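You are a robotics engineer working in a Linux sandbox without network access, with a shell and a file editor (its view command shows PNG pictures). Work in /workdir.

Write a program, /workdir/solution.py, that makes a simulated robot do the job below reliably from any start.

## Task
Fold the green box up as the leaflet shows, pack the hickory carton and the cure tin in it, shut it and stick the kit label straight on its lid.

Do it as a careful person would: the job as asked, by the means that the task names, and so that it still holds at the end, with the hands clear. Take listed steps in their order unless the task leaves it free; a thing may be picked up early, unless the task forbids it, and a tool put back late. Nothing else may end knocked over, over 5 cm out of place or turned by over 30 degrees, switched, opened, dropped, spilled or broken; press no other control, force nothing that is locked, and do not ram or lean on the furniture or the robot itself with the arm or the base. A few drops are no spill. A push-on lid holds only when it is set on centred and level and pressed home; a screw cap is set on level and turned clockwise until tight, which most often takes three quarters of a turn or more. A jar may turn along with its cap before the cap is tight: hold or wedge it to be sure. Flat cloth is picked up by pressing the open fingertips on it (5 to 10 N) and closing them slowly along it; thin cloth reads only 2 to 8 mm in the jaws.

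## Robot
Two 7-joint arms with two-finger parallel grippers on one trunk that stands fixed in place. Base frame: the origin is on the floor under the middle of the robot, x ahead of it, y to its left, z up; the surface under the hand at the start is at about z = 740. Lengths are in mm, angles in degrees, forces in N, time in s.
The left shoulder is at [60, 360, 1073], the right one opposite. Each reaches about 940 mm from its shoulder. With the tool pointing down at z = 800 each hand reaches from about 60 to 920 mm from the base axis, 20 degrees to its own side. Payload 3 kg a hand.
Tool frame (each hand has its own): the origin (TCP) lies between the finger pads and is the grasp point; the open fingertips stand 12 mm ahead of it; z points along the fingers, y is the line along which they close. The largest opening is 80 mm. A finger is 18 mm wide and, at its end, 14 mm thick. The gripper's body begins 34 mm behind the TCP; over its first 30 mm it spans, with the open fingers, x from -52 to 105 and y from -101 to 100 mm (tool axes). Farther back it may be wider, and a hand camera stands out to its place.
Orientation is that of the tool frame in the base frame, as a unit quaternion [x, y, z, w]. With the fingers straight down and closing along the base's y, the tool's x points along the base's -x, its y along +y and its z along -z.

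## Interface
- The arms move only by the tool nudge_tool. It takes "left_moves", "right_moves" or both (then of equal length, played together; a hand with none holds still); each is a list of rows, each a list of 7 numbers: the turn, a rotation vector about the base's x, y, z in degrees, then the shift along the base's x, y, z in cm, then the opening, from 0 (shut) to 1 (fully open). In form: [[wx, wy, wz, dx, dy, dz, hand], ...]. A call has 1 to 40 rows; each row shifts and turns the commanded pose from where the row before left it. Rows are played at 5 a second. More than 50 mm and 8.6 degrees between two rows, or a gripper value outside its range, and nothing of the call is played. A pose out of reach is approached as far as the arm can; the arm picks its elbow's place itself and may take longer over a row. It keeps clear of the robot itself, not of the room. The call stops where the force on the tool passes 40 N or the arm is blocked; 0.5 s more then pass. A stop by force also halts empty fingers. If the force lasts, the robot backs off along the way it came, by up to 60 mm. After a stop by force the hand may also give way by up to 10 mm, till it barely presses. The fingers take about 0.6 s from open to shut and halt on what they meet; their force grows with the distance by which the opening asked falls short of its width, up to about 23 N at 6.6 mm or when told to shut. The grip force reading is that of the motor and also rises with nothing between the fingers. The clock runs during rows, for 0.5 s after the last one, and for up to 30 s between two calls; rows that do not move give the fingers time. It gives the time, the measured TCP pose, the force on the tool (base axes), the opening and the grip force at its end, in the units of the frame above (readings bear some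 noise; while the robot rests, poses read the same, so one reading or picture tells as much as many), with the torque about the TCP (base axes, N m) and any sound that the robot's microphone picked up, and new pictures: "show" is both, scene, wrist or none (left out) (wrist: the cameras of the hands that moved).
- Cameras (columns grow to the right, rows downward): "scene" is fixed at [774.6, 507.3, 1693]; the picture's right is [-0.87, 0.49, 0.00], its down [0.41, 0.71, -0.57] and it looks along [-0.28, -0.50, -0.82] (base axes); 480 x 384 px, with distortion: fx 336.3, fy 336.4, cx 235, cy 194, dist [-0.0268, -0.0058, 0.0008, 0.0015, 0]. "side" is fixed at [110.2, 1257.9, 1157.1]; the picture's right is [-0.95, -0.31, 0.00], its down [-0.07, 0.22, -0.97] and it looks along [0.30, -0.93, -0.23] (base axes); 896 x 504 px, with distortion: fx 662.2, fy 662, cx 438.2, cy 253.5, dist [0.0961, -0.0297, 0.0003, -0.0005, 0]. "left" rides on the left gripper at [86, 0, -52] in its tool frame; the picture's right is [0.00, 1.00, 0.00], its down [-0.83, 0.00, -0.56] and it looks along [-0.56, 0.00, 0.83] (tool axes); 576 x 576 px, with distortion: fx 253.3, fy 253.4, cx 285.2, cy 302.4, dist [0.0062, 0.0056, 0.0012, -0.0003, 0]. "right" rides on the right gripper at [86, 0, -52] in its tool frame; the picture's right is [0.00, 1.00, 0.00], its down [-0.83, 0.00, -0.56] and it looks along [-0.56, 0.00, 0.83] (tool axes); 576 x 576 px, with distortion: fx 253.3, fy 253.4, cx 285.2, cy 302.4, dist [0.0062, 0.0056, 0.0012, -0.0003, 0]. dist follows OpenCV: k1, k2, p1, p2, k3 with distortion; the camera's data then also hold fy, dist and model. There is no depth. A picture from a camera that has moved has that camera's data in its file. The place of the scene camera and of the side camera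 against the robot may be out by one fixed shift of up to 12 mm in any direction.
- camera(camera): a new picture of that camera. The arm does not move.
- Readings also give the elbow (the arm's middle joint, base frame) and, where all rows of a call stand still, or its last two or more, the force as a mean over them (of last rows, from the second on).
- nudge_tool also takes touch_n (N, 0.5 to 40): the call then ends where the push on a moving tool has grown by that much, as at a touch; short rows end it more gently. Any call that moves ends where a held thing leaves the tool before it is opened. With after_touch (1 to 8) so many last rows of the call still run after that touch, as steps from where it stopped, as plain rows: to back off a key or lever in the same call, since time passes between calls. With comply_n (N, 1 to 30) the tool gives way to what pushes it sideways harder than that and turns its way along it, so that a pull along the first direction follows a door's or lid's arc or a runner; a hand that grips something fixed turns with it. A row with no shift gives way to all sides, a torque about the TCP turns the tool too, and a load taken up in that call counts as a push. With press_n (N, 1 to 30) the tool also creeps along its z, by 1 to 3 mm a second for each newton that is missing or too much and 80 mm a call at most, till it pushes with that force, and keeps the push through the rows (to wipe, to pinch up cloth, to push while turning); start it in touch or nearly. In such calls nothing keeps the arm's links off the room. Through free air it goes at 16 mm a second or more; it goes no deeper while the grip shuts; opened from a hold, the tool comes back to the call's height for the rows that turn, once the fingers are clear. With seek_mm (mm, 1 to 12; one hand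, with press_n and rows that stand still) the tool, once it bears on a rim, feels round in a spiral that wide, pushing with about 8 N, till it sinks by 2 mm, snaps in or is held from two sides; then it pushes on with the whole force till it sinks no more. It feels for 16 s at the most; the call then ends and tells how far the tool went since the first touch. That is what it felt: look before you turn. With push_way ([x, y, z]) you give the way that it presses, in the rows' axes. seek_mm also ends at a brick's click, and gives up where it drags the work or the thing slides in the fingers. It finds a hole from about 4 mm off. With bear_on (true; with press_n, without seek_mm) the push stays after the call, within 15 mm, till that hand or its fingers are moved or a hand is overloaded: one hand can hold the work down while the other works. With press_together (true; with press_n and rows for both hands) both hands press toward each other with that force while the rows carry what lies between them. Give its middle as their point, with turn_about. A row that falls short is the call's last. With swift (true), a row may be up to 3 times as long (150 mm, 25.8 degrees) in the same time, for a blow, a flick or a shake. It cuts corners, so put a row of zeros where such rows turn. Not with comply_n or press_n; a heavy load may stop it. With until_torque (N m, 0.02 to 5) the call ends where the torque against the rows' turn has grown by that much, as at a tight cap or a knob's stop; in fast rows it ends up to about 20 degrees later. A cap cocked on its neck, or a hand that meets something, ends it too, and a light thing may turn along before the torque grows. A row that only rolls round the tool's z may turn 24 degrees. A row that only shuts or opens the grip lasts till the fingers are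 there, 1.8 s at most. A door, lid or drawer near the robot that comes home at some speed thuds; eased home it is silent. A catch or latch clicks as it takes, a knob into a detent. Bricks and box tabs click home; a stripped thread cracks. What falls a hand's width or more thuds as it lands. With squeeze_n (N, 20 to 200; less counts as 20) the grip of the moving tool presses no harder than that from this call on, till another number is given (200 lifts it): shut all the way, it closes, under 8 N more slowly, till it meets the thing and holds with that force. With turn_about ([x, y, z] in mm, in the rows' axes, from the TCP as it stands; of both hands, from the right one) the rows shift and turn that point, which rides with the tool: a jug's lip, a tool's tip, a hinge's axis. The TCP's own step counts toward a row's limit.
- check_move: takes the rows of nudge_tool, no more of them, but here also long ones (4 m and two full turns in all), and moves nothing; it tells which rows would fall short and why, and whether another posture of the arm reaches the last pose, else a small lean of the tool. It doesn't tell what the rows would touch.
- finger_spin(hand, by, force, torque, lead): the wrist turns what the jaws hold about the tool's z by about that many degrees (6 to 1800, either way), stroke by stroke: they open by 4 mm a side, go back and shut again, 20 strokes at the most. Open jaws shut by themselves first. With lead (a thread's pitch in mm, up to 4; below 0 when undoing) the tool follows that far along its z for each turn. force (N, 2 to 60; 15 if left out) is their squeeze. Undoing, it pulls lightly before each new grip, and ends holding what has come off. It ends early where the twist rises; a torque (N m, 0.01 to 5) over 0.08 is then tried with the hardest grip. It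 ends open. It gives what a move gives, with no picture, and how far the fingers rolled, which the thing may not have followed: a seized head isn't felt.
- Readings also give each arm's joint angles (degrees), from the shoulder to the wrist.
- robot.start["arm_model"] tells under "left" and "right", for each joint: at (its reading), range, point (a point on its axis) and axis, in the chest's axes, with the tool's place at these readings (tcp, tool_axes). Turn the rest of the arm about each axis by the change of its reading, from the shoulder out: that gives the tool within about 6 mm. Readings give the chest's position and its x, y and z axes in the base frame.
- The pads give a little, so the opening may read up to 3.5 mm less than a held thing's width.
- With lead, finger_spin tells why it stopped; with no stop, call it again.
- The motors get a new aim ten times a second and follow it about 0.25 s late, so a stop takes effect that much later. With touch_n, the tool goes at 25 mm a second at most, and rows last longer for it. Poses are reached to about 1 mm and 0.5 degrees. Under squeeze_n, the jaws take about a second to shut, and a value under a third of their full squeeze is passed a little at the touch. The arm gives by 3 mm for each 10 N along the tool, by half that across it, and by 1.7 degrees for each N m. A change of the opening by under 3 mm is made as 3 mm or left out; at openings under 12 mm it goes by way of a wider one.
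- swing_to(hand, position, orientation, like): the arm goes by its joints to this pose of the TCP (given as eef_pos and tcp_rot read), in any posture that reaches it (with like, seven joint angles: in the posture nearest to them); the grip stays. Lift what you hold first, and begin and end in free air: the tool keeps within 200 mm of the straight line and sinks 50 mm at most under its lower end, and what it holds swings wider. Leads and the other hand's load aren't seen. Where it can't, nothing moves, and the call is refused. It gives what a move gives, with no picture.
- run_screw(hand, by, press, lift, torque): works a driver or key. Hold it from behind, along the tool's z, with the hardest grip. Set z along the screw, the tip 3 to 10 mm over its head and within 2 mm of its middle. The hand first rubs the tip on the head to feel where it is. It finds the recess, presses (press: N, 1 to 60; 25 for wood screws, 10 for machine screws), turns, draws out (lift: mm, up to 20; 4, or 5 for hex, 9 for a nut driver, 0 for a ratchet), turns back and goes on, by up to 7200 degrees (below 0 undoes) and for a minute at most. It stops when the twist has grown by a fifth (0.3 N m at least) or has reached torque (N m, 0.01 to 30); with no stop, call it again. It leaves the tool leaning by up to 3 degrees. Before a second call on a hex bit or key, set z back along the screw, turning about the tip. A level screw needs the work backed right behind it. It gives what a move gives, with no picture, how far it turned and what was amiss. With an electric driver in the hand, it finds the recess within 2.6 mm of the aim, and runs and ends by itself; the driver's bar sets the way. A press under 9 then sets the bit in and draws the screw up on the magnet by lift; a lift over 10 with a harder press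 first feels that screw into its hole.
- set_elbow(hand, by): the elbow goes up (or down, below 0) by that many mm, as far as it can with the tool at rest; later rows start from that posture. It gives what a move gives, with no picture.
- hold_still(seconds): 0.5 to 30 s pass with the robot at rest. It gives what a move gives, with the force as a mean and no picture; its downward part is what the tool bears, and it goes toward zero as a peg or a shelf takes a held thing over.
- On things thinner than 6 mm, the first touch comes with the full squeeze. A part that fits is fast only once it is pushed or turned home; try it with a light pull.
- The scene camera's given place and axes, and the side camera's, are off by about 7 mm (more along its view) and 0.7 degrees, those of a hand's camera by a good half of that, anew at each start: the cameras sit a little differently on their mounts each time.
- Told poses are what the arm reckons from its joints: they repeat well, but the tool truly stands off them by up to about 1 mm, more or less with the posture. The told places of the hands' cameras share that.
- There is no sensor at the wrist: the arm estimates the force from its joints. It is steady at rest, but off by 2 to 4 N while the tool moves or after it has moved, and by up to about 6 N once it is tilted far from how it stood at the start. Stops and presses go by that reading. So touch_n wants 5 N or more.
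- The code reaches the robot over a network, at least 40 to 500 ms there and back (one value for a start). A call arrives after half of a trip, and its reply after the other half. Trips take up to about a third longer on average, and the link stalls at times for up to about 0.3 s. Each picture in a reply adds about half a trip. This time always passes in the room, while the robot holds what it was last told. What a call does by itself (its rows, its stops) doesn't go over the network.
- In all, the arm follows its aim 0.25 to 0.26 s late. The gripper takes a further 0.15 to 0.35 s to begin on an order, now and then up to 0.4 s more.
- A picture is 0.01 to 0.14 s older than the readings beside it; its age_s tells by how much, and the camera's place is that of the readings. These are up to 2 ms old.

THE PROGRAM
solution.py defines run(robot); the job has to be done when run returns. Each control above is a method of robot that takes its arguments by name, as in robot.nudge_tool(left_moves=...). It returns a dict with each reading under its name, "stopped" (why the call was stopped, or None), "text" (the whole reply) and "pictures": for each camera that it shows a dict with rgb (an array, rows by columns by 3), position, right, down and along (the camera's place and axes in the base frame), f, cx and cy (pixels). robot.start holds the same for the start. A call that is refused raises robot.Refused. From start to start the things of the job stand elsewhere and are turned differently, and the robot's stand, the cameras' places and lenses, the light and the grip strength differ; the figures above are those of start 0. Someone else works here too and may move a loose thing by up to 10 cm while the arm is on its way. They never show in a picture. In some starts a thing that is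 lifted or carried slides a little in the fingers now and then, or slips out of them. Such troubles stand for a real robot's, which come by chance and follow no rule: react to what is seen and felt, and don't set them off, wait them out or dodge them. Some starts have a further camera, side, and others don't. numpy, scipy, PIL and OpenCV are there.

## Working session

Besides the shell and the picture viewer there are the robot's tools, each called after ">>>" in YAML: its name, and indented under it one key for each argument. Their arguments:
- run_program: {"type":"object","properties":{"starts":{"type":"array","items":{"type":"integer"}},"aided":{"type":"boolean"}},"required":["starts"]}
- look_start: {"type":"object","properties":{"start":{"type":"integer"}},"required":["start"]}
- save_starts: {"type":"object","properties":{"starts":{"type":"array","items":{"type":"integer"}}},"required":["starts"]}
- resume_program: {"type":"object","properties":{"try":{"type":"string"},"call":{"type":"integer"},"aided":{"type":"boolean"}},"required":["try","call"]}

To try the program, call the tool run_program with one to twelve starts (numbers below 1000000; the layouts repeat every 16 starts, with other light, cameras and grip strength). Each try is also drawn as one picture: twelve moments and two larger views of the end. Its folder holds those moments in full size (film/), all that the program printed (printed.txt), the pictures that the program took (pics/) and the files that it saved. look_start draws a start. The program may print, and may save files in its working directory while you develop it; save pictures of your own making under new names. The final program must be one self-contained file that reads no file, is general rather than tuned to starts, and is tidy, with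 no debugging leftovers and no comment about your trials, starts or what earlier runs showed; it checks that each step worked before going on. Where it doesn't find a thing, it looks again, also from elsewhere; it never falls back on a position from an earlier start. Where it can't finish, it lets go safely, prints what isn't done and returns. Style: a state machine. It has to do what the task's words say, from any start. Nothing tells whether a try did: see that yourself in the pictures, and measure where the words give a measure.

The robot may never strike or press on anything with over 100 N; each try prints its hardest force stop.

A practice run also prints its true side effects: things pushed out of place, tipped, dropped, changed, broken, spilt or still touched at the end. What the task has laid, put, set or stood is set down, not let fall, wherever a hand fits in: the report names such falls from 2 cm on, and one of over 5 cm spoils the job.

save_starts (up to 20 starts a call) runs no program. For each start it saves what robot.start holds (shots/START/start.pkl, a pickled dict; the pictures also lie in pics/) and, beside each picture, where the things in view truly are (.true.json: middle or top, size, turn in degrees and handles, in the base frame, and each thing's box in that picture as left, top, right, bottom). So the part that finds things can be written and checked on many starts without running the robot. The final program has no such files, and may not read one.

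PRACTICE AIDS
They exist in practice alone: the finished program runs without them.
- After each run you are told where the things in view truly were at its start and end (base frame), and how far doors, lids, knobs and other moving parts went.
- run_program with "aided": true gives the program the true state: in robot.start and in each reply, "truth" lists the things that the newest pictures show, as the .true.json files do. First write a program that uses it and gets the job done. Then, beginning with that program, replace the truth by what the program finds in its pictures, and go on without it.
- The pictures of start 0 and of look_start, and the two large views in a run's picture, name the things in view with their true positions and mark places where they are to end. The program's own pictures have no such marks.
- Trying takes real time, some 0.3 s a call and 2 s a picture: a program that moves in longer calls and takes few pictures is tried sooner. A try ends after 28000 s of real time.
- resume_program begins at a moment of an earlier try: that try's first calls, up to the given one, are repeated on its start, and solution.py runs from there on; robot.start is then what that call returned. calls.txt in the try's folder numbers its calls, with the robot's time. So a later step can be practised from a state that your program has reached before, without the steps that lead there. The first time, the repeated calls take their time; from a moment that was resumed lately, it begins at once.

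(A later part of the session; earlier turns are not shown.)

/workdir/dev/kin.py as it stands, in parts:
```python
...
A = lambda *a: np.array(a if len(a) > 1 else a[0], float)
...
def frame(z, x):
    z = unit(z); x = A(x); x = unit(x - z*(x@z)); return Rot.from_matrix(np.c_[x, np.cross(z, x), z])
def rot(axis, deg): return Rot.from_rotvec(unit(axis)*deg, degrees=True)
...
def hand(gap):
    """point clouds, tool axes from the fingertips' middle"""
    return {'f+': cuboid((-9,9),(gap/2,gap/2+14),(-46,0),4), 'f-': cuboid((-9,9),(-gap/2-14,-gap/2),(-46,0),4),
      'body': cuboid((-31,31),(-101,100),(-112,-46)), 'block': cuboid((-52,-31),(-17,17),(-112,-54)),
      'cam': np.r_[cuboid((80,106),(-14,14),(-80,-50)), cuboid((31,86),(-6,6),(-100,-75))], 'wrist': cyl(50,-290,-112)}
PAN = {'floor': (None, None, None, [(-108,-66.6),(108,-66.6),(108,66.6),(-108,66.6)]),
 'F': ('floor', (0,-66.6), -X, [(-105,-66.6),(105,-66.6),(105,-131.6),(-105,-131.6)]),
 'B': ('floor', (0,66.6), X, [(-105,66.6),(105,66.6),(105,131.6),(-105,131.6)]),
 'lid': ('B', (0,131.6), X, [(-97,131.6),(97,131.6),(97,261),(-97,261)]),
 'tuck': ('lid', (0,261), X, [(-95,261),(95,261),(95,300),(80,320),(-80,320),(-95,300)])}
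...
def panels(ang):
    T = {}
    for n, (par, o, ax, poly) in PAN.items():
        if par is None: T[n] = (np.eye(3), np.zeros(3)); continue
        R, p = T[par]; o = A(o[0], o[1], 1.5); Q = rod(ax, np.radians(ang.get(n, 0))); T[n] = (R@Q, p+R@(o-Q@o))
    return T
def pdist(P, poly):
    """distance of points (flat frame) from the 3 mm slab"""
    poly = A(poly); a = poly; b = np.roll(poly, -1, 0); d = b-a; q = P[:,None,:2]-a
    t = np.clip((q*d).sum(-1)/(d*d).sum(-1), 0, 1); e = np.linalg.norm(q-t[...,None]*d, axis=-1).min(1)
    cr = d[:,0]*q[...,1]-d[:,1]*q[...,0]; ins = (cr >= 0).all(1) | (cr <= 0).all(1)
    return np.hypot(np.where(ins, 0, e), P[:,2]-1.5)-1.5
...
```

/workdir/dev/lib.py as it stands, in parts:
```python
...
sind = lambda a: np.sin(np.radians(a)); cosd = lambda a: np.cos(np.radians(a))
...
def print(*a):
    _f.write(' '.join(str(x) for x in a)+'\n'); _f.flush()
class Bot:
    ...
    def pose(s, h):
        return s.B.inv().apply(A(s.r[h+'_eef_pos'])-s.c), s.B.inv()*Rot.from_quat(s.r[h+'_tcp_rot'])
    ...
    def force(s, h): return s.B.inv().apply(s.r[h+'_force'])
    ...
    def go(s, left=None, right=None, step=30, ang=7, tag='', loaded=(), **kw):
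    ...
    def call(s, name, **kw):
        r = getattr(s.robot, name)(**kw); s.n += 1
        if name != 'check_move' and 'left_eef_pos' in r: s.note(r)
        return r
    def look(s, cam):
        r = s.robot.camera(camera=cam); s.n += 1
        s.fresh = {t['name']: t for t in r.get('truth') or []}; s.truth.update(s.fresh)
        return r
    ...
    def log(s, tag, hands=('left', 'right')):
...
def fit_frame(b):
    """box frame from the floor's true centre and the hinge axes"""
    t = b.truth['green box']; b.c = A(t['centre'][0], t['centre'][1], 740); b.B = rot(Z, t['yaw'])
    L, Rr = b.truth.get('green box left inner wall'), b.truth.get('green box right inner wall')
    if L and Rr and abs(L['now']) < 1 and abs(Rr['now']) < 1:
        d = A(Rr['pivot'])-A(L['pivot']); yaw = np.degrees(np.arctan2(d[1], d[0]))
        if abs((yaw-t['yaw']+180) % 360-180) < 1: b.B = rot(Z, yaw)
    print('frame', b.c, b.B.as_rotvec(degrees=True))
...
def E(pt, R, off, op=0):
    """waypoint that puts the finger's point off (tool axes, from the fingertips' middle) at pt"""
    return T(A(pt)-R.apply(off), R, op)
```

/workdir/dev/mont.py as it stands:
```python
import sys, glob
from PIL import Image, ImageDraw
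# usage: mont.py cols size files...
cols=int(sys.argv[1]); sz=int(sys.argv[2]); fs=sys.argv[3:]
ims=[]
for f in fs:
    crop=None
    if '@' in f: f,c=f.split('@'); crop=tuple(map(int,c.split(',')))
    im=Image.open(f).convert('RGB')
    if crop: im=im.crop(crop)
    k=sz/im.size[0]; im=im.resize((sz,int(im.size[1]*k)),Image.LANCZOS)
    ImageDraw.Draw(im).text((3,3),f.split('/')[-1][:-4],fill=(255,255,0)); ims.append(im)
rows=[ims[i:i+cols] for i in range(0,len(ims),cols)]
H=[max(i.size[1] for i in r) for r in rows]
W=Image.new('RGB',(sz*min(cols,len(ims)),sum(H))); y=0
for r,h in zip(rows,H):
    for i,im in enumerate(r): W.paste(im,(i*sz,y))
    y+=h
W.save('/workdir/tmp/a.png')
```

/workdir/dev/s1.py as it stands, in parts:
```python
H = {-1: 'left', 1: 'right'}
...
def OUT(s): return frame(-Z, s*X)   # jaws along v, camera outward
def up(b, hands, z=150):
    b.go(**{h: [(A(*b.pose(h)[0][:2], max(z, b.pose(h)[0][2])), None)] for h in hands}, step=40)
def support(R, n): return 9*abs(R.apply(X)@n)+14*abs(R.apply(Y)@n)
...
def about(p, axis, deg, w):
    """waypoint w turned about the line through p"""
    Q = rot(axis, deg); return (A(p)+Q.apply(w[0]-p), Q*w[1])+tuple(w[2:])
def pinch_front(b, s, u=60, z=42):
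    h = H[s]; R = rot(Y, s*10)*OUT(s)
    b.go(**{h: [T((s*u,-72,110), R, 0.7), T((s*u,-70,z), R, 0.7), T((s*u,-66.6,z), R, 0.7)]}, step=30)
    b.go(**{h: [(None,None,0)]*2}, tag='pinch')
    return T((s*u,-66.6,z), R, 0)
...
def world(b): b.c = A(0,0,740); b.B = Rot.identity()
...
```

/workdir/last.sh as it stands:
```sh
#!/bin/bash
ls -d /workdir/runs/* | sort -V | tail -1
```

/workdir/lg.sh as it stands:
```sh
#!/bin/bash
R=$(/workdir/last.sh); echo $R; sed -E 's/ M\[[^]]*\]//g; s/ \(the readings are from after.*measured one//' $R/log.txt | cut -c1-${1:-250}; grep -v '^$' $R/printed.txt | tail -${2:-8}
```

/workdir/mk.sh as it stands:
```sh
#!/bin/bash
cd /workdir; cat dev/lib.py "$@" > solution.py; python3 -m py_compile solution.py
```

```bash
cd /workdir && cat > tmp/k2.py <<'E'
import sys; sys.path.insert(0,'/workdir/dev')
from kin import *
DOWN = frame(-Z, -Y); OUT = lambda s: frame(-Z, s*X)
HC = {}
def mind(tip,R,gap,ang,skip):
    T = panels(ang); best=(99,'')
    if gap not in HC: HC[gap]={k:(v[::2] if k[0]!='f' else v) for k,v in hand(gap).items()}
    for k,C in HC[gap].items():
        P=R.apply(C)+tip
        if k[0]!='f': best=min(best,(P[:,2].min()-3,k+'-table'))
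        best=min(best,(P[:,0].min()+30,k+'-pincher'))
        for n in ('B','lid','Rw','RBe','RFe','F'):
            if k[0]=='f' and n in skip: continue
            Q,p=T[n]; best=min(best,(pdist((P-p)@Q,PAN[n][3]).min(),k+'-'+n))
    return best
gap=int(sys.argv[1])
for al in (0,30,60,90,120,150):
    res=[]
    for yaw in (0,-30,-60,-90):
      for lean in (15,25,35,42):
        for ld in (0,-30,-60,-90):
         for h in (34,46):
          w=99,''
          for B in (72,85):
            ang={'B':B,'lid':5,'F':90,'RBe':al,'RFe':0}
            Q,p=panels(ang)['RBe']; f=Q@A(105+50,66.6+h,1.5-10)+p
            d=rot(Z,ld).apply(X); R=rot(np.cross(Z,d),lean)*rot(Z,yaw)*OUT(1)
            w=min(w,mind(f+R.apply([0,gap/2+7,0]),R,gap,ang,('RBe',)))
          res.append((round(w[0]),yaw,lean,ld,h,w[1]))
    res.sort(reverse=True); print(al,f.round(),res[:6])
E
python3 tmp/k2.py 50; python3 tmp/k2.py 80
```

```text
0 [155.  81.  46.] [(6, 0, 42, 0, 46, 'block-Rw'), (6, 0, 35, 0, 34, 'block-Rw'), (6, 0, 25, 0, 34, 'body-Rw'), (5, 0, 35, 0, 46, 'block-Rw'), (3, 0, 35, -30, 46, 'body-RFe'), (3, -30, 42, -30, 46, 'body-RFe')]
30 [153.  54.  49.] [(13, 0, 42, 0, 46, 'body-Rw'), (11, -60, 42, -30, 34, 'cam-RFe'), (10, 0, 35, 0, 34, 'body-Rw'), (9, -30, 35, -30, 46, 'body-RFe'), (9, -60, 42, -30, 46, 'block-Rw'), (6, 0, 35, 0, 46, 'body-Rw')]
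60 [139.  32.  51.] [(21, -30, 42, 0, 34, 'body-Rw'), (16, -30, 42, 0, 46, 'body-Rw'), (16, -60, 25, -30, 46, 'block-Rw'), (15, -30, 35, 0, 34, 'body-Rw'), (12, -60, 15, -60, 46, 'body-Rw'), (11, -30, 35, -30, 46, 'body-RFe')]
90 [115.  21.  52.] [(19, -90, 35, -30, 46, 'cam-RFe'), (14, -90, 42, -30, 46, 'cam-RFe'), (14, -90, 25, -30, 34, 'block-Rw'), (13, -60, 35, 0, 34, 'cam-RFe'), (13, -60, 25, 0, 34, 'body-Rw'), (13, -90, 25, -30, 46, 'block-Rw')]
120 [89. 22. 52.] [(16, -90, 35, -30, 46, 'cam-F'), (12, -90, 25, -30, 34, 'block-Rw'), (11, -90, 42, -30, 46, 'cam-F'), (11, -90, 25, -30, 46, 'block-Rw'), (6, -60, 42, 0, 46, 'body-Rw'), (6, -90, 35, -30, 34, 'cam-F')]
150 [67. 37. 50.] [(5, -90, 42, -30, 46, 'cam-F'), (3, -90, 35, -30, 46, 'block-lid'), (2, -90, 35, -30, 34, 'cam-F'), (-1, 0, 42, 0, 46, 'body-Rw'), (-1, 0, 42, 0, 34, 'body-lid'), (-1, 0, 42, -30, 46, 'body-Rw')]
0 [155.  81.  46.] [(13, 0, 35, 0, 34, 'cam-table'), (11, 0, 35, 0, 46, 'body-Rw'), (10, 0, 42, 0, 46, 'cam-table'), (6, 0, 25, 0, 34, 'body-Rw'), (2, -30, 35, -30, 46, 'body-RFe'), (1, 0, 25, 0, 46, 'body-Rw')]
30 [153.  54.  49.] [(17, -30, 42, 0, 34, 'block-Rw'), (16, -30, 42, 0, 46, 'block-Rw'), (16, -30, 35, 0, 34, 'body-Rw'), (13, 0, 42, 0, 46, 'body-Rw'), (12, -30, 35, 0, 46, 'body-Rw'), (10, 0, 35, 0, 34, 'body-Rw')]
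60 [139.  32.  51.] [(17, -60, 25, -30, 46, 'cam-RFe'), (14, -60, 15, -30, 34, 'body-Rw'), (13, -30, 42, 0, 46, 'f+-F'), (13, -90, 42, -30, 46, 'block-Rw'), (12, -60, 15, -60, 46, 'body-Rw'), (11, -60, 15, -30, 46, 'body-Rw')]
90 [115.  21.  52.] [(21, -90, 42, -30, 46, 'cam-F'), (20, -90, 35, -30, 46, 'block-Rw'), (17, -60, 42, 0, 46, 'body-Rw'), (17, -60, 25, -30, 46, 'body-Rw'), (14, -60, 35, 0, 46, 'body-Rw'), (14, -60, 35, 0, 34, 'cam-RFe')]
120 [89. 22. 52.] [(19, -90, 42, -30, 46, 'cam-F'), (15, -90, 35, -30, 46, 'body-pincher'), (13, -90, 35, -30, 34, 'cam-F'), (10, -90, 42, -30, 34, 'cam-F'), (7, -60, 42, 0, 46, 'body-Rw'), (7, -60, 42, 0, 34, 'cam-RFe')]
150 [67. 37. 50.] [(5, -90, 42, -30, 46, 'body-pincher'), (2, -90, 42, -30, 34, 'cam-F'), (0, -60, 42, -30, 46, 'cam-F'), (-1, 0, 42, 0, 46, 'body-lid'), (-1, 0, 42, 0, 34, 'body-Rw'), (-1, 0, 42, -30, 46, 'body-Rw')]
```

```bash
cd /workdir && tail -3 runs/038_start13/calls.txt | cut -c1-200; cat > dev/s2.py <<'E'
def M(s, w):
    """waypoint for the right side, mirrored to side s"""
    if s > 0 or w[0] is None: return w
    return (w[0]*A(-1,1,1), Rot.from_matrix(np.diag([-1,1,1])@w[1].as_matrix()@np.diag([1,-1,1])))+tuple(w[2:])
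def work(b, s, ws, **kw): return b.go(**{H[s]: [M(s, w) for w in ws]}, **kw)
def lean(deg, way=0): return rot(np.cross(Z, rot(Z, way).apply(X)), deg)
def bear(b, h, n): b.go(**{h: [(None,)]*4}, press_n=n, push_way=[0,0,-1], bear_on=True, tag='bear')
def back_ear_way(a, B0, back=0):
    B = B0+min(14, 90-B0)*cosd(a) if not back else B0
    p = A(105,66.6,1.5)+rot(X, B).apply(A(0,42,0)+rot(-Y, a).apply(A(50,0,-10-back)))
    R = lean(35, np.interp(a, [30,95], [0,-30]))*rot(Z, np.interp(a, [5,95], [0,-90]))*OUT(1)
    g = 70
    return E(p, R, (0,-g/2-7,0), g/80)
def back_ear(b, s, B0):
    w = back_ear_way(0, B0, 14); out = (w[0]+A(45,0,20),)+w[1:]
    work(b, s, [(out[0]+110*Z,)+w[1:], out, w], step=35, tag='behind ear')
    for a0 in (0, 50, 100):
        work(b, s, [back_ear_way(a, B0) for a in range(a0+10, a0+51, 10)], step=15, ang=8.5, loaded=[H[s]], tag='ear %d' % (a0+50))
    w = back_ear_way(80, B0)
    work(b, s, [back_ear_way(a, B0) for a in range(135, 79, -14)]+[(w[0]+A(25,-15,60),)+w[1:]], step=20, tag='ear off')
def front_ear(b, s):
    R = lean(12)*DOWN
    def P(a, back=0):
        n = rot(Z, a).apply(-Y)
        return T(A(105,-66.6,42)+rot(Z, a).apply(46*X)+n*(1.5+support(DOWN, n)+back), R, 0)
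    w = P(0, 12)
    work(b, s, [(w[0]+65*Z,)+w[1:], w], step=35, tag='before ear')
    for a0 in (0, 80):
        work(b, s, [P(a) for a in range(a0+10, a0+81, 10)], step=15, loaded=[H[s]], tag='ear %d' % (a0+80))
    w = P(80)
    work(b, s, [P(a) for a in range(144, 79, -16)]+[(w[0]+A(20,0,70),)+w[1:]], step=25, tag='ear off')
def raise_flap(b, s, w):
    h = H[-s]; toe = (0,-40,0); V = -35
    work(b, s, [E((275,V,110), lean(40)*DOWN, toe, 1), E((275,V,14), lean(40)*DOWN, toe, 1)], step=35)
    b.go(**{h: [about((0,66.6,0), -X, 24, about((0,-66.6,1.5), X, 24, w))]}, step=15, tag='lift')
    work(b, s, [E((226,V,14), lean(40)*DOWN, toe, 1)], step=15, tag='under')
    b.go(**{h: [w]}, step=10, tag='down'); bear(b, h, 10)
    P = lambda a: E((108.2+118*cosd(a), np.interp(a, [20,70], [V,-5]), 1.5+118*sind(a)), lean(np.interp(a, [20,90], [40,15]))*DOWN, toe, 1)
    for a0 in (6, 54):
        work(b, s, [P(a) for a in range(a0+8, a0+49, 8)], step=20, loaded=[H[s]], tag='flap %d' % (a0+48), show='scene')
    w = P(40)
    work(b, s, [P(a) for a in range(94, 39, -9)]+[(w[0]+A(30,0,70),)+w[1:]], step=25, tag='flap off')
E
cat > dev/x.py <<'E'
def run(robot):
    b = Bot(robot); world(b)
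    up(b, ['right'], 160); b.go(left=[(b.pose('left')[0]+A(-60,200,80), None)], step=40)
    fit_frame(b); s = -1
    w = pinch_front(b, -s); bear(b, H[-s], 8)
    back_ear(b, s, 66)
    front_ear(b, s)
    raise_flap(b, s, w)
    b.look('side')
E
./mk.sh dev/s1.py dev/s2.py dev/x.py
```

```text
57 133.8 s nudge_tool
58 138.1 s nudge_tool
59 138.6 s camera
```

>>> resume_program:
  try: "038_start13"
  call: 58
  aided: true

```text
start 13: the program ran to its end; ended at 195 s after 23 calls; force stops 0; side effects: ck box front is still touched; picture: runs/039_start13/film.png
truly, at the start (base frame, mm): green box middle [557.0, 101.0, 741.0], turned -84.0 degrees; hickory carton middle [721.0, 413.0, 750.0], turned -80.0 degrees; green box inside top [561.0, 101.0, 743.0], turned -84.0 degrees; cure tin middle [501.0, 439.0, 750.0], turned 119.0 degrees; kit label middle [673.0, -256.0, 815.0], turned -63.0 degrees; green box right wall top middle [577.0, -75.0, 741.0], turned to 0.0 degrees (shut 90.0, open 0.0); green box right inner wall middle [581.0, -110.0, 741.0], turned to 0.0 degrees (shut 90.0, open 0.0); green box right outer wall middle [573.0, -40.0, 741.0], turned to 0.0 degrees (shut 90.0, open 0.0); green box right front ear middle [475.0, -44.0, 741.0], turned to -0.0 degrees (shut 90.0, open 0.0); green box right back ear middle [669.0, -23.0, 741.0], turned to 0.0 degrees (shut 90.0, open 0.0); label feeder middle [697.0, -245.0, 777.0], turned -63.0 degrees; green box front wall middle [459.0, 90.0, 741.0], turned to 0.0 degrees (shut 90.0, open 0.0); green box back wall middle [656.0, 111.0, 741.0], turned to -0.0 degrees (shut 90.0, open 0.0); green box left inner wall middle [534.0, 311.0, 741.0], turned to 0.0 degrees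 (shut 90.0, open 0.0); green box right lid wing middle [767.0, 2.0, 741.0], turned to 0.0 degrees (shut 90.0, open 0.0); green box left wall top middle [538.0, 276.0, 741.0], turned to 0.0 degrees (shut 90.0, open 0.0)
truly, at the end (base frame, mm): green box middle [491.0, 156.0, 742.0], turned -61.0 degrees; hickory carton middle [620.0, 515.0, 750.0], turned -90.0 degrees; green box inside top [494.0, 158.0, 743.0], turned -61.0 degrees; cure tin middle [480.0, 516.0, 750.0], turned 90.0 degrees; kit label middle [673.0, -256.0, 815.0], turned -63.0 degrees; green box front wall middle [433.0, 124.0, 774.0], turned to 90.2 degrees (shut 90.0, open 0.0); green box right front ear middle [499.0, 6.0, 773.0], turned to -0.9 degrees (shut 90.0, open 0.0); green box right outer wall middle [560.0, 34.0, 742.0], turned to 0.1 degrees (shut 90.0, open 0.0); green box right wall top middle [578.0, 3.0, 742.0], turned to -0.1 degrees (shut 90.0, open 0.0); green box back wall middle [566.0, 199.0, 767.0], turned to 52.4 degrees (shut 90.0, open 0.0); green box right back ear middle [632.0, 81.0, 766.0], turned to -1.3 degrees (shut 90.0, open 0.0); green box right inner wall middle [595.0, -28.0, 742.0], turned to 0.1 degrees (shut 90.0, open 0.0); green box left front ear middle [405.0, 233.0, 773.0], turned to 83.1 degrees (shut 90.0, open 0.0); green box left inner wall middle [386.0, 341.0, 742.0], turned to -0.1 degrees (shut 90.0, open 0.0); green box left wall top middle [403.0, 310.0, 742.0], turned to -0.0 degrees (shut 90.0, open 0.0); green box left back ear middle [489.0, 286.0, 784.0], turned to 74.0 degrees (shut 90.0, open 0.0)
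truly, parts that move: green box right wall top turns from 90 (shut) to 0 (open) degrees: 0 at the start, -0.1 to 0.2 on the way, -0.1 at the end; green box right inner wall turns from 90 (shut) to 0 (open) degrees: 0 at the start, 0 to 0.4 on the way, 0.1 at the end; green box right outer wall turns from 90 (shut) to 0 (open) degrees: 0 at the start, -0.9 to 0.4 on the way, 0.1 at the end; green box right front ear turns from 90 (shut) to 0 (open) degrees: -0 at the start, -0.9 to -0 on the way, -0.9 at the end; green box right back ear turns from 90 (shut) to 0 (open) degrees: 0 at the start, -1.4 to 0.1 on the way, -1.3 at the end; green box front wall turns from 90 (shut) to 0 (open) degrees: 0 at the start, 0 to 90.3 on the way, 90.2 at the end; green box back wall turns from 90 (shut) to 0 (open) degrees: -0 at the start, -0 to 96.2 on the way, 52.4 at the end; green box left inner wall turns from 90 (shut) to 0 (open) degrees: 0 at the start, -4.2 to 0 on the way, -0.1 at the end
```

```bash
cd /workdir && ./lg.sh
```

```text
/workdir/runs/039_start13
frame [489.0 157.0 740.0] [-0.0 -0.0 -60.0]
#4 pinch t=147 | r[60.6 -66.3 42.6] F[-0.6 0.6 1.1] g2.8 ## F=90 B=62 lid=11 box[1 0 1] y-60 t0
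#5 bear t=149 | r[60.5 -66.3 42.6] F[-0.3 0.3 6.7] g2.8 ## F=90 B=62 lid=11 box[1 0 1] y-60 t0
#6 behind ear t=154 | l[-154.8 64.1 29.0] F[-1.3 -0.2 -0.6] g69.6 ## F=90 B=62 box[1 1 1] y-60 t0
#7 ear 50 t=157 | l[-119.6 16.9 63.6] F[-2.9 -2.2 -0.8] g69.8 ## F=90 B=76 LBe=46 box[1 0 2] y-60 t0
#8 ear 100 t=160 | l[-70.4 36.9 82.3] F[-2.5 -1.2 1.2] g69.6 ## F=90 B=64 lid=11 LBe=96 box[1 0 1] y-60 t0
#9 ear 150 t=162 | l[-30.3 61.9 75.6] F[-0.8 -2.2 1.3] g69.6 ## F=90 B=52 lid=11 LBe=145 box[1 0 2] y-60 t0
#10 ear off t=164 | l[-114.0 8.9 136.3] F[0.3 -1.2 -0.8] g69.6 ## F=90 B=51 LBe=74 box[1 0 2] y-60 t0
#11 before ear t=168 | l[-151.8 -89.6 43.0] F[0.2 -1.4 2.8] g0.0 ## F=90 B=51 LBe=74 box[1 0 1] y-60 t0
#12 ear 80 t=171 | l[-129.9 -25.0 42.6] F[-1.2 -1.7 -0.8] g0.0 ## F=90 B=51 LFe=76 LBe=74 box[2 2 2] y-61 t0
#13 ear 160 t=173 | l[-67.2 -37.3 42.4] F[-2.6 0.9 0.2] g0.0 ## F=90 B=51 LFe=161 LBe=74 box[2 1 2] y-61 t0
#14 ear off t=176 | l[-150.2 -24.4 112.6] F[0.8 0.4 -0.1] g0.0 ## F=90 B=51 LFe=83 LBe=74 box[2 1 2] y-60 t0
#15  t=178 | l[-204.8 -29.7 125.9] F[1.0 -1.2 -0.7] g80.0 STOP: short || left hand out of reach, approached as far as the arm can: row 3 (row 3: joint 4 at its end (1 is at the shoulder); short by 16.0 mm and 4.0 degrees) ## F=90 B=51 LFe=83 LBe=74 b
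#16 lift t=180 | r[60.5 -55.4 92.4] F[-0.9 -0.1 -0.4] g2.8 ## F=68 B=52 LFe=83 LBe=74 box[0 6 27] y-60 t22
#17 under t=182 | l[-196.6 -35.4 39.3] F[1.0 -1.5 3.2] g79.2 ## F=89 B=52 LFe=83 LBe=74 LO=-12 LT=-5 LI=-4 box[0 9 48] y-59 t2
#18 down t=184 | r[59.9 -66.4 42.9] F[-0.6 1.0 0.9] g2.8 ## F=90 B=52 LFe=83 LBe=74 box[2 1 2] y-61 t0
#19 bear t=186 | r[60.0 -66.0 42.4] F[-0.6 -1.6 9.2] g2.8 ## F=90 B=52 LFe=83 LBe=74 box[2 1 2] y-61 t0
#20 flap 54 t=188 | l[-142.9 -15.3 115.3] F[-0.4 -2.5 -1.5] g80.0 ## F=90 B=52 LFe=83 LBe=74 box[2 1 1] y-61 t0
#21 flap 102 t=190 | l[-45.6 -6.3 127.5] F[0.2 -1.7 1.2] g80.0 ## F=90 B=52 lid=10 LFe=83 LBe=74 box[2 1 1] y-61 t0
#22 flap off t=194 | l[-195.8 -22.8 168.8] F[0.4 -1.4 -1.5] g80.0 ## F=90 B=52 LFe=83 LBe=74 box[2 1 1] y-61 t0
```

```bash
cd /workdir && cat >> dev/s2.py <<'E'
def shift(b, h, w, x, y, yaw):
    b.go(**{h: [(w[0]+4*Z,)+w[1:]]}, step=4)
    b.c = A(x, y, 740); b.B = rot(Z, yaw)
    b.go(**{h: [(w[0]+4*Z,)+w[1:]]}, step=15, ang=4)
    b.go(**{h: [w]}, step=2, tag='shifted')
E
cat > dev/x.py <<'E'
def run(robot):
    b = Bot(robot); fit_frame(b); s = -1
    w = T((60,-66.6,42), rot(Y,10)*OUT(1), 0)
    shift(b, 'right', w, 500, 95, -85); fit_frame(b)
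    raise_flap(b, s, w)
    b.look('side')
E
./mk.sh dev/s1.py dev/s2.py dev/x.py
```

```text
(no output)
```

>>> resume_program:
  try: "039_start13"
  call: 72
  aided: true

```text
start 13: the program ran to its end; ended at 199 s after 12 calls; force stops 0; side effects: ck box front is still touched; picture: runs/040_start13/film.png
truly, at the start (base frame, mm): green box middle [557.0, 101.0, 741.0], turned -84.0 degrees; hickory carton middle [721.0, 413.0, 750.0], turned -80.0 degrees; green box inside top [561.0, 101.0, 743.0], turned -84.0 degrees; cure tin middle [501.0, 439.0, 750.0], turned 119.0 degrees; kit label middle [673.0, -256.0, 815.0], turned -63.0 degrees; green box right wall top middle [577.0, -75.0, 741.0], turned to 0.0 degrees (shut 90.0, open 0.0); green box right inner wall middle [581.0, -110.0, 741.0], turned to 0.0 degrees (shut 90.0, open 0.0); green box right outer wall middle [573.0, -40.0, 741.0], turned to 0.0 degrees (shut 90.0, open 0.0); green box right front ear middle [475.0, -44.0, 741.0], turned to -0.0 degrees (shut 90.0, open 0.0); green box right back ear middle [669.0, -23.0, 741.0], turned to 0.0 degrees (shut 90.0, open 0.0); label feeder middle [697.0, -245.0, 777.0], turned -63.0 degrees; green box front wall middle [459.0, 90.0, 741.0], turned to 0.0 degrees (shut 90.0, open 0.0); green box back wall middle [656.0, 111.0, 741.0], turned to -0.0 degrees (shut 90.0, open 0.0); green box left inner wall middle [534.0, 311.0, 741.0], turned to 0.0 degrees (shut 90.0, open 0.0); green box right lid wing middle [767.0, 2.0, 741.0], turned to 0.0 degrees (shut 90.0, open 0.0); green box left wall top middle [538.0, 276.0, 741.0], turned to 0.0 degrees (shut 90.0, open 0.0)
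truly, at the end (base frame, mm): green box middle [501.0, 95.0, 742.0], turned -86.0 degrees; hickory carton middle [620.0, 515.0, 750.0], turned -90.0 degrees; green box inside top [505.0, 95.0, 743.0], turned -86.0 degrees; cure tin middle [480.0, 516.0, 750.0], turned 90.0 degrees; kit label middle [673.0, -256.0, 815.0], turned -63.0 degrees; green box front wall middle [435.0, 90.0, 774.0], turned to 89.5 degrees (shut 90.0, open 0.0); green box right front ear middle [445.0, -45.0, 773.0], turned to -0.9 degrees (shut 90.0, open 0.0); green box left inner wall middle [487.0, 278.0, 814.0], turned to 1.4 degrees (shut 90.0, open 0.0); green box right outer wall middle [512.0, -45.0, 742.0], turned to 0.5 degrees (shut 90.0, open 0.0); green box right wall top middle [515.0, -81.0, 742.0], turned to -0.1 degrees (shut 90.0, open 0.0); green box back wall middle [588.0, 102.0, 767.0], turned to 52.6 degrees (shut 90.0, open 0.0); green box left outer wall middle [491.0, 227.0, 764.0], turned to 43.0 degrees (shut 90.0, open 0.0); green box right back ear middle [598.0, -33.0, 766.0], turned to -1.3 degrees (shut 90.0, open 0.0); green box right inner wall middle [518.0, -116.0, 742.0], turned to 0.1 degrees (shut 90.0, open 0.0); green box left front ear middle [456.0, 199.0, 773.0], turned to 86.0 degrees (shut 90.0, open 0.0); green box left back ear middle [555.0, 213.0, 784.0], turned to 74.2 degrees (shut 90.0, open 0.0)
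truly, parts that move: green box right wall top turns from 90 (shut) to 0 (open) degrees: 0 at the start, -0.1 to 0 on the way, -0.1 at the end; green box right inner wall turns from 90 (shut) to 0 (open) degrees: 0 at the start, 0 to 0.1 on the way, 0.1 at the end; green box right outer wall turns from 90 (shut) to 0 (open) degrees: 0 at the start, 0 to 0.6 on the way, 0.5 at the end; green box right front ear turns from 90 (shut) to 0 (open) degrees: -0 at the start, -0.9 to -0 on the way, -0.9 at the end; green box right back ear turns from 90 (shut) to 0 (open) degrees: 0 at the start, -1.4 to 0 on the way, -1.3 at the end; green box front wall turns from 90 (shut) to 0 (open) degrees: 0 at the start, 0 to 90 on the way, 89.5 at the end; green box back wall turns from 90 (shut) to 0 (open) degrees: -0 at the start, -0 to 76 on the way, 52.6 at the end; green box left inner wall turns from 90 (shut) to 0 (open) degrees: 0 at the start, 0 to 12.8 on the way, 1.4 at the end
```

```bash
cd /workdir && ./lg.sh
```

```text
/workdir/runs/040_start13
frame [491.0 156.0 740.0] [-0.0 -0.0 -60.0]
#3 shifted t=181 | r[59.6 -66.5 42.4] F[-0.7 -1.5 2.2] g2.8 ## F=90 B=52 LFe=83 box[0 0 1] y-85 t0
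frame [500.0 95.0 740.0] [-0.0 -0.0 -85.1]
#5 lift t=186 | r[60.5 -54.1 95.3] F[-1.0 -1.0 -0.4] g2.8 ## F=67 B=52 LFe=83 LBe=74 box[1 7 28] y-85 t23
#6 under t=187 | l[-195.3 -35.4 39.6] F[-1.6 -1.3 0.3] g80.0 ## F=67 B=52 LFe=83 LBe=74 box[1 7 29] y-85 t23
#7 down t=189 | r[60.0 -66.8 42.7] F[-1.3 -0.5 0.8] g2.8 ## F=90 B=52 LFe=83 LBe=74 LO=8 LT=4 LI=3 box[0 0 2] y-85 t0
#8 bear t=191 | r[59.4 -66.6 42.2] F[0.2 -1.4 11.4] g2.8 ## F=90 B=52 LFe=83 LBe=74 LO=8 LT=4 LI=3 box[0 0 2] y-85 t0
#9 flap 54 t=193 | l[-141.8 -13.8 116.4] F[-2.2 -2.1 -1.1] g80.0 ## F=89 B=53 LFe=86 LBe=74 LO=50 LT=7 LI=6 box[0 3 2] y-86 t0
#10 flap 102 t=195 | l[-45.7 -4.4 127.4] F[-2.1 -2.6 1.0] g80.0 ## F=89 B=53 lid=10 LFe=90 LBe=94 LO=90 LT=15 LI=13 box[0 2 2] y-86 t0
#11 flap off t=199 | l[-194.9 -24.0 168.5] F[1.5 -0.8 -1.2] g80.0 ## F=90 B=53 LFe=86 LO=43 box[0 1 2] y-86 t0
```

```bash
cd /workdir && cat >> dev/s2.py <<'E'
def roll_flap(b, s, V=-5, g=42):
    h = H[s]; R = lean(14)*DOWN; back = (0, g/2+14, 0); op = g/80
    P = lambda a: E((108.2+114*cosd(a), V, 1.5+114*sind(a)), R, back, op)
    work(b, s, [E((240,V,130), R, back, op), E((240,V,60), R, back, op), P(31)], step=35, tag='behind flap')
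    work(b, s, [P(a) for a in range(40, 91, 10)], step=22, loaded=[h], tag='up')
    Q = lambda e: E((104-np.interp(e, [20,80], [42,48])*cosd(e), V, 68+np.interp(e, [20,80], [42,48])*sind(e)), R, back, op)
    for es in ((80,70,60,50), (40,30,20,12)):
        work(b, s, [Q(e) for e in es], step=10, loaded=[h], tag='roll %d' % es[-1], show='both')
    O = lambda u, z, l, g: E((u,V,z), lean(l)*DOWN, (0,-g/2,0), g/80)
    for z, l in ((45,10), (26,4)):
        work(b, s, [O(112,z,l,g)], step=6, loaded=[h], tag='down %d' % z, show='both')
    for k in (34, 26, 19, 13):
        work(b, s, [O(111,26,3,k), (None,)], step=6, loaded=[h], tag='shut %d' % k)
    work(b, s, [O(110,26,0,10)[:2]+(0,), (None,), (None,)], step=6, loaded=[h], tag='squeeze', show='both')
    work(b, s, [(None,None,0.4)]*3, tag='open')
    work(b, s, [T((105,V,110), DOWN, 0.4)], tag='off', show='both')
E
cat > dev/x.py <<'E'
def run(robot):
    b = Bot(robot); fit_frame(b); s = -1
    roll_flap(b, s)
    b.look('side')
E
./mk.sh dev/s1.py dev/s2.py dev/x.py
```

```text
(no output)
```

>>> resume_program:
  try: "040_start13"
  call: 83
  aided: true

```text
start 13: the program ran to its end; ended at 226 s after 14 calls; force stops 7, the hardest at 55 N; side effects: ck box front is still touched; ck box left inner is still touched; picture: runs/041_start13/film.png
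truly, at the start (base frame, mm): green box middle [557.0, 101.0, 741.0], turned -84.0 degrees; hickory carton middle [721.0, 413.0, 750.0], turned -80.0 degrees; green box inside top [561.0, 101.0, 743.0], turned -84.0 degrees; cure tin middle [501.0, 439.0, 750.0], turned 119.0 degrees; kit label middle [673.0, -256.0, 815.0], turned -63.0 degrees; green box right wall top middle [577.0, -75.0, 741.0], turned to 0.0 degrees (shut 90.0, open 0.0); green box right inner wall middle [581.0, -110.0, 741.0], turned to 0.0 degrees (shut 90.0, open 0.0); green box right outer wall middle [573.0, -40.0, 741.0], turned to 0.0 degrees (shut 90.0, open 0.0); green box right front ear middle [475.0, -44.0, 741.0], turned to -0.0 degrees (shut 90.0, open 0.0); green box right back ear middle [669.0, -23.0, 741.0], turned to 0.0 degrees (shut 90.0, open 0.0); label feeder middle [697.0, -245.0, 777.0], turned -63.0 degrees; green box front wall middle [459.0, 90.0, 741.0], turned to 0.0 degrees (shut 90.0, open 0.0); green box back wall middle [656.0, 111.0, 741.0], turned to -0.0 degrees (shut 90.0, open 0.0); green box left inner wall middle [534.0, 311.0, 741.0], turned to 0.0 degrees (shut 90.0, open 0.0); green box right lid wing middle [767.0, 2.0, 741.0], turned to 0.0 degrees (shut 90.0, open 0.0); green box left wall top middle [538.0, 276.0, 741.0], turned to 0.0 degrees (shut 90.0, open 0.0)
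truly, at the end (base frame, mm): green box middle [503.0, 94.0, 742.0], turned -86.0 degrees; hickory carton middle [620.0, 515.0, 750.0], turned -90.0 degrees; green box inside top [507.0, 95.0, 743.0], turned -86.0 degrees; cure tin middle [480.0, 516.0, 750.0], turned 90.0 degrees; kit label middle [673.0, -256.0, 815.0], turned -63.0 degrees; green box left inner wall middle [496.0, 193.0, 830.0], turned to 43.9 degrees (shut 90.0, open 0.0); green box left wall top middle [494.0, 220.0, 807.0], turned to 25.8 degrees (shut 90.0, open 0.0); green box front wall middle [436.0, 89.0, 774.0], turned to 89.0 degrees (shut 90.0, open 0.0); green box right front ear middle [447.0, -46.0, 773.0], turned to -0.9 degrees (shut 90.0, open 0.0); green box left outer wall middle [494.0, 211.0, 773.0], turned to 73.8 degrees (shut 90.0, open 0.0); green box left front ear middle [458.0, 197.0, 773.0], turned to 88.4 degrees (shut 90.0, open 0.0); green box left back ear middle [550.0, 208.0, 783.0], turned to 80.8 degrees (shut 90.0, open 0.0); green box right outer wall middle [514.0, -46.0, 742.0], turned to 0.4 degrees (shut 90.0, open 0.0); green box left lid wing middle [613.0, 225.0, 861.0], turned to 0.2 degrees (shut 90.0, open 0.0); green box right wall top middle [517.0, -82.0, 742.0], turned to -0.1 degrees (shut 90.0, open 0.0); green box back wall middle [585.0, 101.0, 770.0], turned to 61.1 degrees (shut 90.0, open 0.0)
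truly, parts that move: green box right wall top turns from 90 (shut) to 0 (open) degrees: 0 at the start, -0.1 to 0 on the way, -0.1 at the end; green box right inner wall turns from 90 (shut) to 0 (open) degrees: 0 at the start, 0 to 0.1 on the way, 0.1 at the end; green box right outer wall turns from 90 (shut) to 0 (open) degrees: 0 at the start, 0 to 0.6 on the way, 0.4 at the end; green box right front ear turns from 90 (shut) to 0 (open) degrees: -0 at the start, -0.9 to -0 on the way, -0.9 at the end; green box right back ear turns from 90 (shut) to 0 (open) degrees: 0 at the start, -1.3 to 0 on the way, -1.2 at the end; green box front wall turns from 90 (shut) to 0 (open) degrees: 0 at the start, 0 to 90 on the way, 89 at the end; green box back wall turns from 90 (shut) to 0 (open) degrees: -0 at the start, -0 to 61.5 on the way, 61.1 at the end; green box left inner wall turns from 90 (shut) to 0 (open) degrees: 0 at the start, 0 to 57.4 on the way, 43.9 at the end
```

```bash
cd /workdir && ./lg.sh; ls $(./last.sh)/pics | grep png | tr '\n' ' '
```

```text
/workdir/runs/041_start13
frame [501.0 95.0 740.0] [-0.0 -0.0 -86.0]
#1 behind flap t=201 | l[-241.1 -4.0 52.9] F[-3.3 -2.1 5.0] g41.4 ## F=90 B=53 LFe=86 LBe=74 LO=43 box[0 0 1] y-86 t0
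#2 up t=203 | l[-142.0 -4.5 107.3] F[-2.6 0.3 2.2] g41.8 ## F=90 B=53 LFe=90 LBe=88 LO=88 LT=4 LI=3 box[0 0 2] y-86 t0
#3 roll 50 t=205 | l[-109.1 -4.3 96.0] F[-2.9 -0.2 4.6] g41.8 ## F=90 B=53 LFe=90 LBe=97 LO=90 LT=30 LI=14 box[0 0 1] y-86 t0
#4 roll 12 t=207 | l[-96.5 -4.3 75.2] F[-2.6 -5.8 17.9] g42.2 ## F=89 B=57 LFe=109 LBe=106 LO=91 LT=39 LI=34 box[0 0 1] y-86 t0
#5 down 45 t=209 | l[-95.2 -2.5 75.9] F[-2.5 -2.9 8.7] g41.6 STOP: stopped in row 4 (left hand): the force on the tool passed its limit at 54 N ## F=89 B=58 LFe=110 LBe=104 LO=91 LT=36 LI=38 box[1 2 1] y-86 t0
#6 down 26 t=211 | l[-94.2 -1.0 76.6] F[-2.4 -1.0 7.6] g41.8 STOP: stopped in row 4 (left hand): the force on the tool passed its limit at 54 N ## F=89 B=58 LFe=108 LBe=103 LO=91 LT=33 LI=42 box[2 2 2] y-86 t0
#7 shut 34 t=213 | l[-90.5 0.0 77.5] F[0.1 -2.9 8.2] g33.6 STOP: stopped in row 4 (left hand): the force on the tool passed its limit at 50 N ## F=89 B=59 LFe=98 LBe=102 LO=91 LT=30 LI=46 box[2 2 2] y-86 t0
#8 shut 26 t=215 | l[-88.1 0.9 77.9] F[2.0 -2.4 8.6] g26.8 STOP: stopped in row 4 (left hand): the force on the tool passed its limit at 47 N ## F=89 B=59 LFe=90 LBe=102 LO=90 LT=28 LI=50 box[1 2 2] y-86 t0
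#9 shut 19 t=216 | l[-87.2 1.7 77.8] F[2.2 -2.4 6.7] g19.4 STOP: stopped in row 4 (left hand): the force on the tool passed its limit at 55 N ## F=89 B=60 LFe=90 LBe=101 LO=90 LT=28 LI=52 box[1 3 2] y-86 t0
#10 shut 13 t=218 | l[-86.5 2.5 78.2] F[1.4 -2.2 7.8] g14.0 STOP: stopped in row 5 (left hand): the force on the tool passed its limit at 54 N ## F=89 B=60 LFe=90 LBe=99 LO=88 LT=28 LI=54 box[1 3 2] y-86 t0
#11 squeeze t=220 | l[-85.4 2.6 77.4] F[1.4 -0.8 7.7] g10.4 STOP: stopped in row 4 (left hand): the force on the tool passed its limit at 55 N ## F=89 B=61 LFe=90 LBe=101 LO=88 LT=27 LI=57 box[1 2 2] y-86 t0
#12 open t=223 | l[-85.3 2.4 78.5] F[-0.1 -0.4 3.0] g32.0 ## F=89 B=62 LFe=90 LBe=103 LO=90 LT=28 LI=53 box[1 2 2] y-86 t0
#13 off t=225 | l[-105.6 -4.4 109.0] F[0.6 -0.1 0.5] g32.0 ## F=89 B=61 LFe=88 LBe=81 LO=74 LT=26 LI=43 box[1 2 2] y-85 t0
120_left.png 120_scene.png 121_left.png 121_scene.png 122_left.png 122_scene.png 123_left.png 123_scene.png 128_left.png 128_scene.png 130_left.png 130_scene.png 131_side.png 
```

```bash
cd /workdir && R=$(./last.sh); python3 dev/mont.py 3 500 $R/pics/120_left.png $R/pics/121_left.png $R/pics/123_left.png $R/pics/130_left.png $R/pics/131_side.png@200,100,700,450 $R/pics/121_scene.png@120,100,400,340
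```

```text
(no output)
```

View /workdir/tmp/a.png

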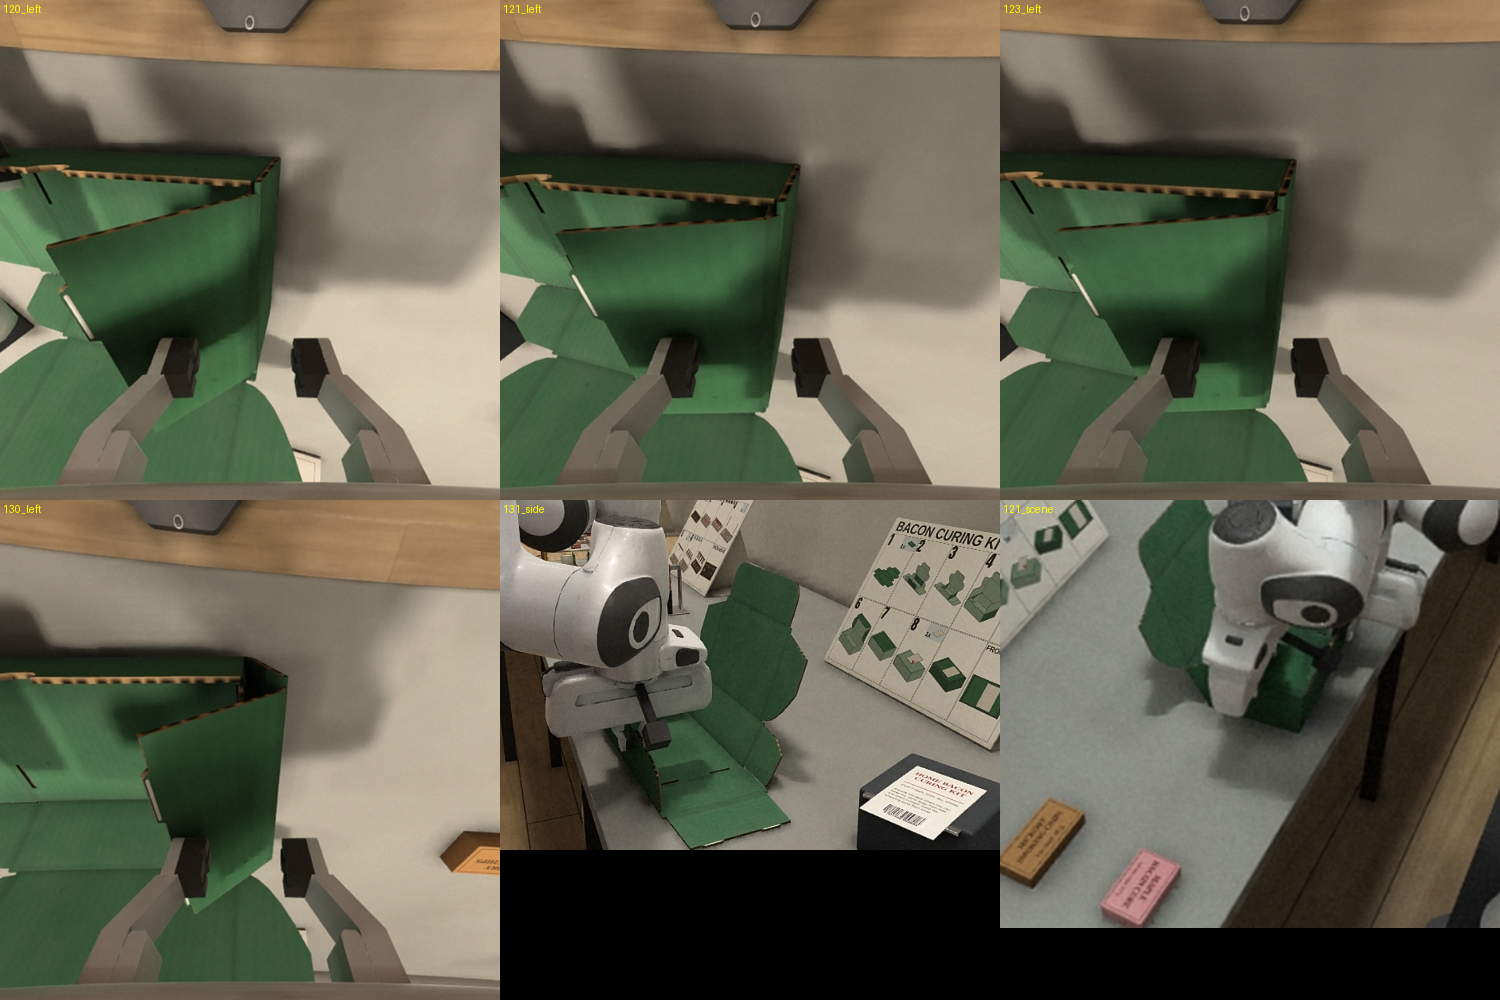

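```bash
cd /workdir && cat > dev/x.py <<'E'
def run(robot):
    b = Bot(robot); fit_frame(b); U = 30; vh = -66.6
    Q = lambda a, r: A(U, vh-r*cosd(a)-1.5*sind(a), 1.5+r*sind(a)-1.5*cosd(a)); toe = A(-9,0,0)
    RA = rot(X, 22)*DOWN
    for a in (144, 150, 156, 162, 168, 174, 180):
        b.go(right=[E(Q(a,55), RA, toe), (None,)], step=10, loaded=['right'], tag='over %d' % a)
        if np.linalg.norm(b.force('right')) > 26: break
    b.go(right=[E(Q(k,55), RA, toe) for k in range(a,75,-12)]+[E(Q(70,120), DOWN, toe)], step=15, tag='back')
    b.call('hold_still', seconds=20); b.look('right'); b.log('later')
E
./mk.sh dev/s1.py dev/s2.py dev/x.py
```

```text
(no output)
```

>>> resume_program:
  try: "035_start13"
  call: 30
  aided: true

```text
start 13: the program ran to its end; ended at 102 s after 8 calls; force stops 1, the hardest at 41 N; side effects: ck box is still touched; ck box front is still touched; picture: runs/042_start13/film.png
truly, at the start (base frame, mm): green box middle [557.0, 101.0, 741.0], turned -84.0 degrees; hickory carton middle [721.0, 413.0, 750.0], turned -80.0 degrees; green box inside top [561.0, 101.0, 743.0], turned -84.0 degrees; cure tin middle [501.0, 439.0, 750.0], turned 119.0 degrees; kit label middle [673.0, -256.0, 815.0], turned -63.0 degrees; green box right wall top middle [577.0, -75.0, 741.0], turned to 0.0 degrees (shut 90.0, open 0.0); green box right inner wall middle [581.0, -110.0, 741.0], turned to 0.0 degrees (shut 90.0, open 0.0); green box right outer wall middle [573.0, -40.0, 741.0], turned to 0.0 degrees (shut 90.0, open 0.0); green box right front ear middle [475.0, -44.0, 741.0], turned to -0.0 degrees (shut 90.0, open 0.0); green box right back ear middle [669.0, -23.0, 741.0], turned to 0.0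 degrees (shut 90.0, open 0.0); label feeder middle [697.0, -245.0, 777.0], turned -63.0 degrees; green box front wall middle [459.0, 90.0, 741.0], turned to 0.0 degrees (shut 90.0, open 0.0); green box back wall middle [656.0, 111.0, 741.0], turned to -0.0 degrees (shut 90.0, open 0.0); green box left inner wall middle [534.0, 311.0, 741.0], turned to 0.0 degrees (shut 90.0, open 0.0); green box right lid wing middle [767.0, 2.0, 741.0], turned to 0.0 degrees (shut 90.0, open 0.0); green box left wall top middle [538.0, 276.0, 741.0], turned to 0.0 degrees (shut 90.0, open 0.0)
truly, at the end (base frame, mm): green box middle [495.0, 164.0, 741.0], turned -62.0 degrees; hickory carton middle [620.0, 515.0, 750.0], turned -90.0 degrees; green box inside top [499.0, 166.0, 743.0], turned -62.0 degrees; cure tin middle [480.0, 516.0, 750.0], turned 90.0 degrees; kit label middle [673.0, -256.0, 815.0], turned -63.0 degrees; green box front wall middle [463.0, 147.0, 754.0], turned to 157.1 degrees (shut 90.0, open 0.0); green box back wall middle [583.0, 211.0, 741.0], turned to 0.0 degrees (shut 90.0, open 0.0); green box right front ear middle [509.0, 38.0, 779.0], turned to -65.4 degrees (shut 90.0, open 0.0); green box right outer wall middle [562.0, 40.0, 742.0], turned to 0.0 degrees (shut 90.0, open 0.0); green box left outer wall middle [428.0, 288.0, 741.0], turned to 0.0 degrees (shut 90.0, open 0.0); green box left front ear middle [397.0, 244.0, 779.0], turned to -66.1 degrees (shut 90.0, open 0.0); green box left back ear middle [517.0, 329.0, 742.0], turned to 0.0 degrees (shut 90.0, open 0.0); green box right wall top middle [580.0, 8.0, 742.0], turned to 0.0 degrees (shut 90.0, open 0.0); green box left wall top middle [411.0, 320.0, 742.0], turned to -0.0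 degrees (shut 90.0, open 0.0); green box right back ear middle [645.0, 92.0, 742.0], turned to 0.0 degrees (shut 90.0, open 0.0); green box lid middle [668.0, 258.0, 741.0], turned to -0.0 degrees (shut 90.0, open 0.0)
truly, parts that move: green box right wall top turns from 90 (shut) to 0 (open) degrees: 0 at the start, 0 to 0 on the way, 0 at the end; green box right inner wall turns from 90 (shut) to 0 (open) degrees: 0 at the start, 0 to 0 on the way, -0 at the end; green box right outer wall turns from 90 (shut) to 0 (open) degrees: 0 at the start, 0 to 0 on the way, 0 at the end; green box right front ear turns from 90 (shut) to 0 (open) degrees: -0 at the start, -65.7 to -0 on the way, -65.4 at the end; green box right back ear turns from 90 (shut) to 0 (open) degrees: 0 at the start, 0 to 0 on the way, 0 at the end; green box front wall turns from 90 (shut) to 0 (open) degrees: 0 at the start, 0 to 159.4 on the way, 157.1 at the end; green box back wall turns from 90 (shut) to 0 (open) degrees: -0 at the start, -0 to -0 on the way, 0 at the end; green box left inner wall turns from 90 (shut) to 0 (open) degrees: 0 at the start, 0 to 0 on the way, 0 at the end
```

```bash
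cd /workdir && ./lg.sh
```

```text
/workdir/runs/042_start13
frame [494.0 162.0 740.0] [-0.0 -0.0 -62.0]
#1 over 144 t=74 | r[28.2 -32.1 33.6] F[-2.3 -5.9 8.7] g0.0 ## F=142 LFe=-14 RFe=-14 box[0 0 1] y-62 t0
#2 over 150 t=75 | r[28.0 -29.1 29.7] F[-1.7 -7.5 11.7] g0.0 ## F=147 LFe=-26 RFe=-26 box[0 0 1] y-62 t0
#3 over 156 t=76 | r[28.0 -26.4 25.4] F[-0.5 -8.6 11.7] g0.0 ## F=152 LFe=-46 RFe=-46 box[0 0 1] y-62 t0
#4 over 162 t=78 | r[28.0 -23.9 20.1] F[-1.3 -7.3 13.0] g0.0 ## F=158 LFe=-69 RFe=-66 box[0 0 1] y-62 t0
#5 over 168 t=79 | r[28.0 -23.4 19.1] F[-0.3 -12.9 22.9] g0.0 ## F=159 LFe=-72 RFe=-66 box[0 0 1] y-62 t0
#6 back t=80 | r[27.8 -22.2 21.1] F[0.9 -1.1 6.9] g0.0 STOP: stopped in row 2 (right hand): the force on the tool passed its limit at 41 N ## F=157 LFe=-66 RFe=-65 box[-1 2 1] y-62 t0
#8 later t=101 | l[-22.0 23.3 8.2] F[1.1 -0.3 4.7] g80.0 | r[28.1 -22.2 21.1] F[0.6 -1.1 6.8] g0.0 ## F=157 LFe=-66 RFe=-65 box[-1 2 1] y-62 t0
```

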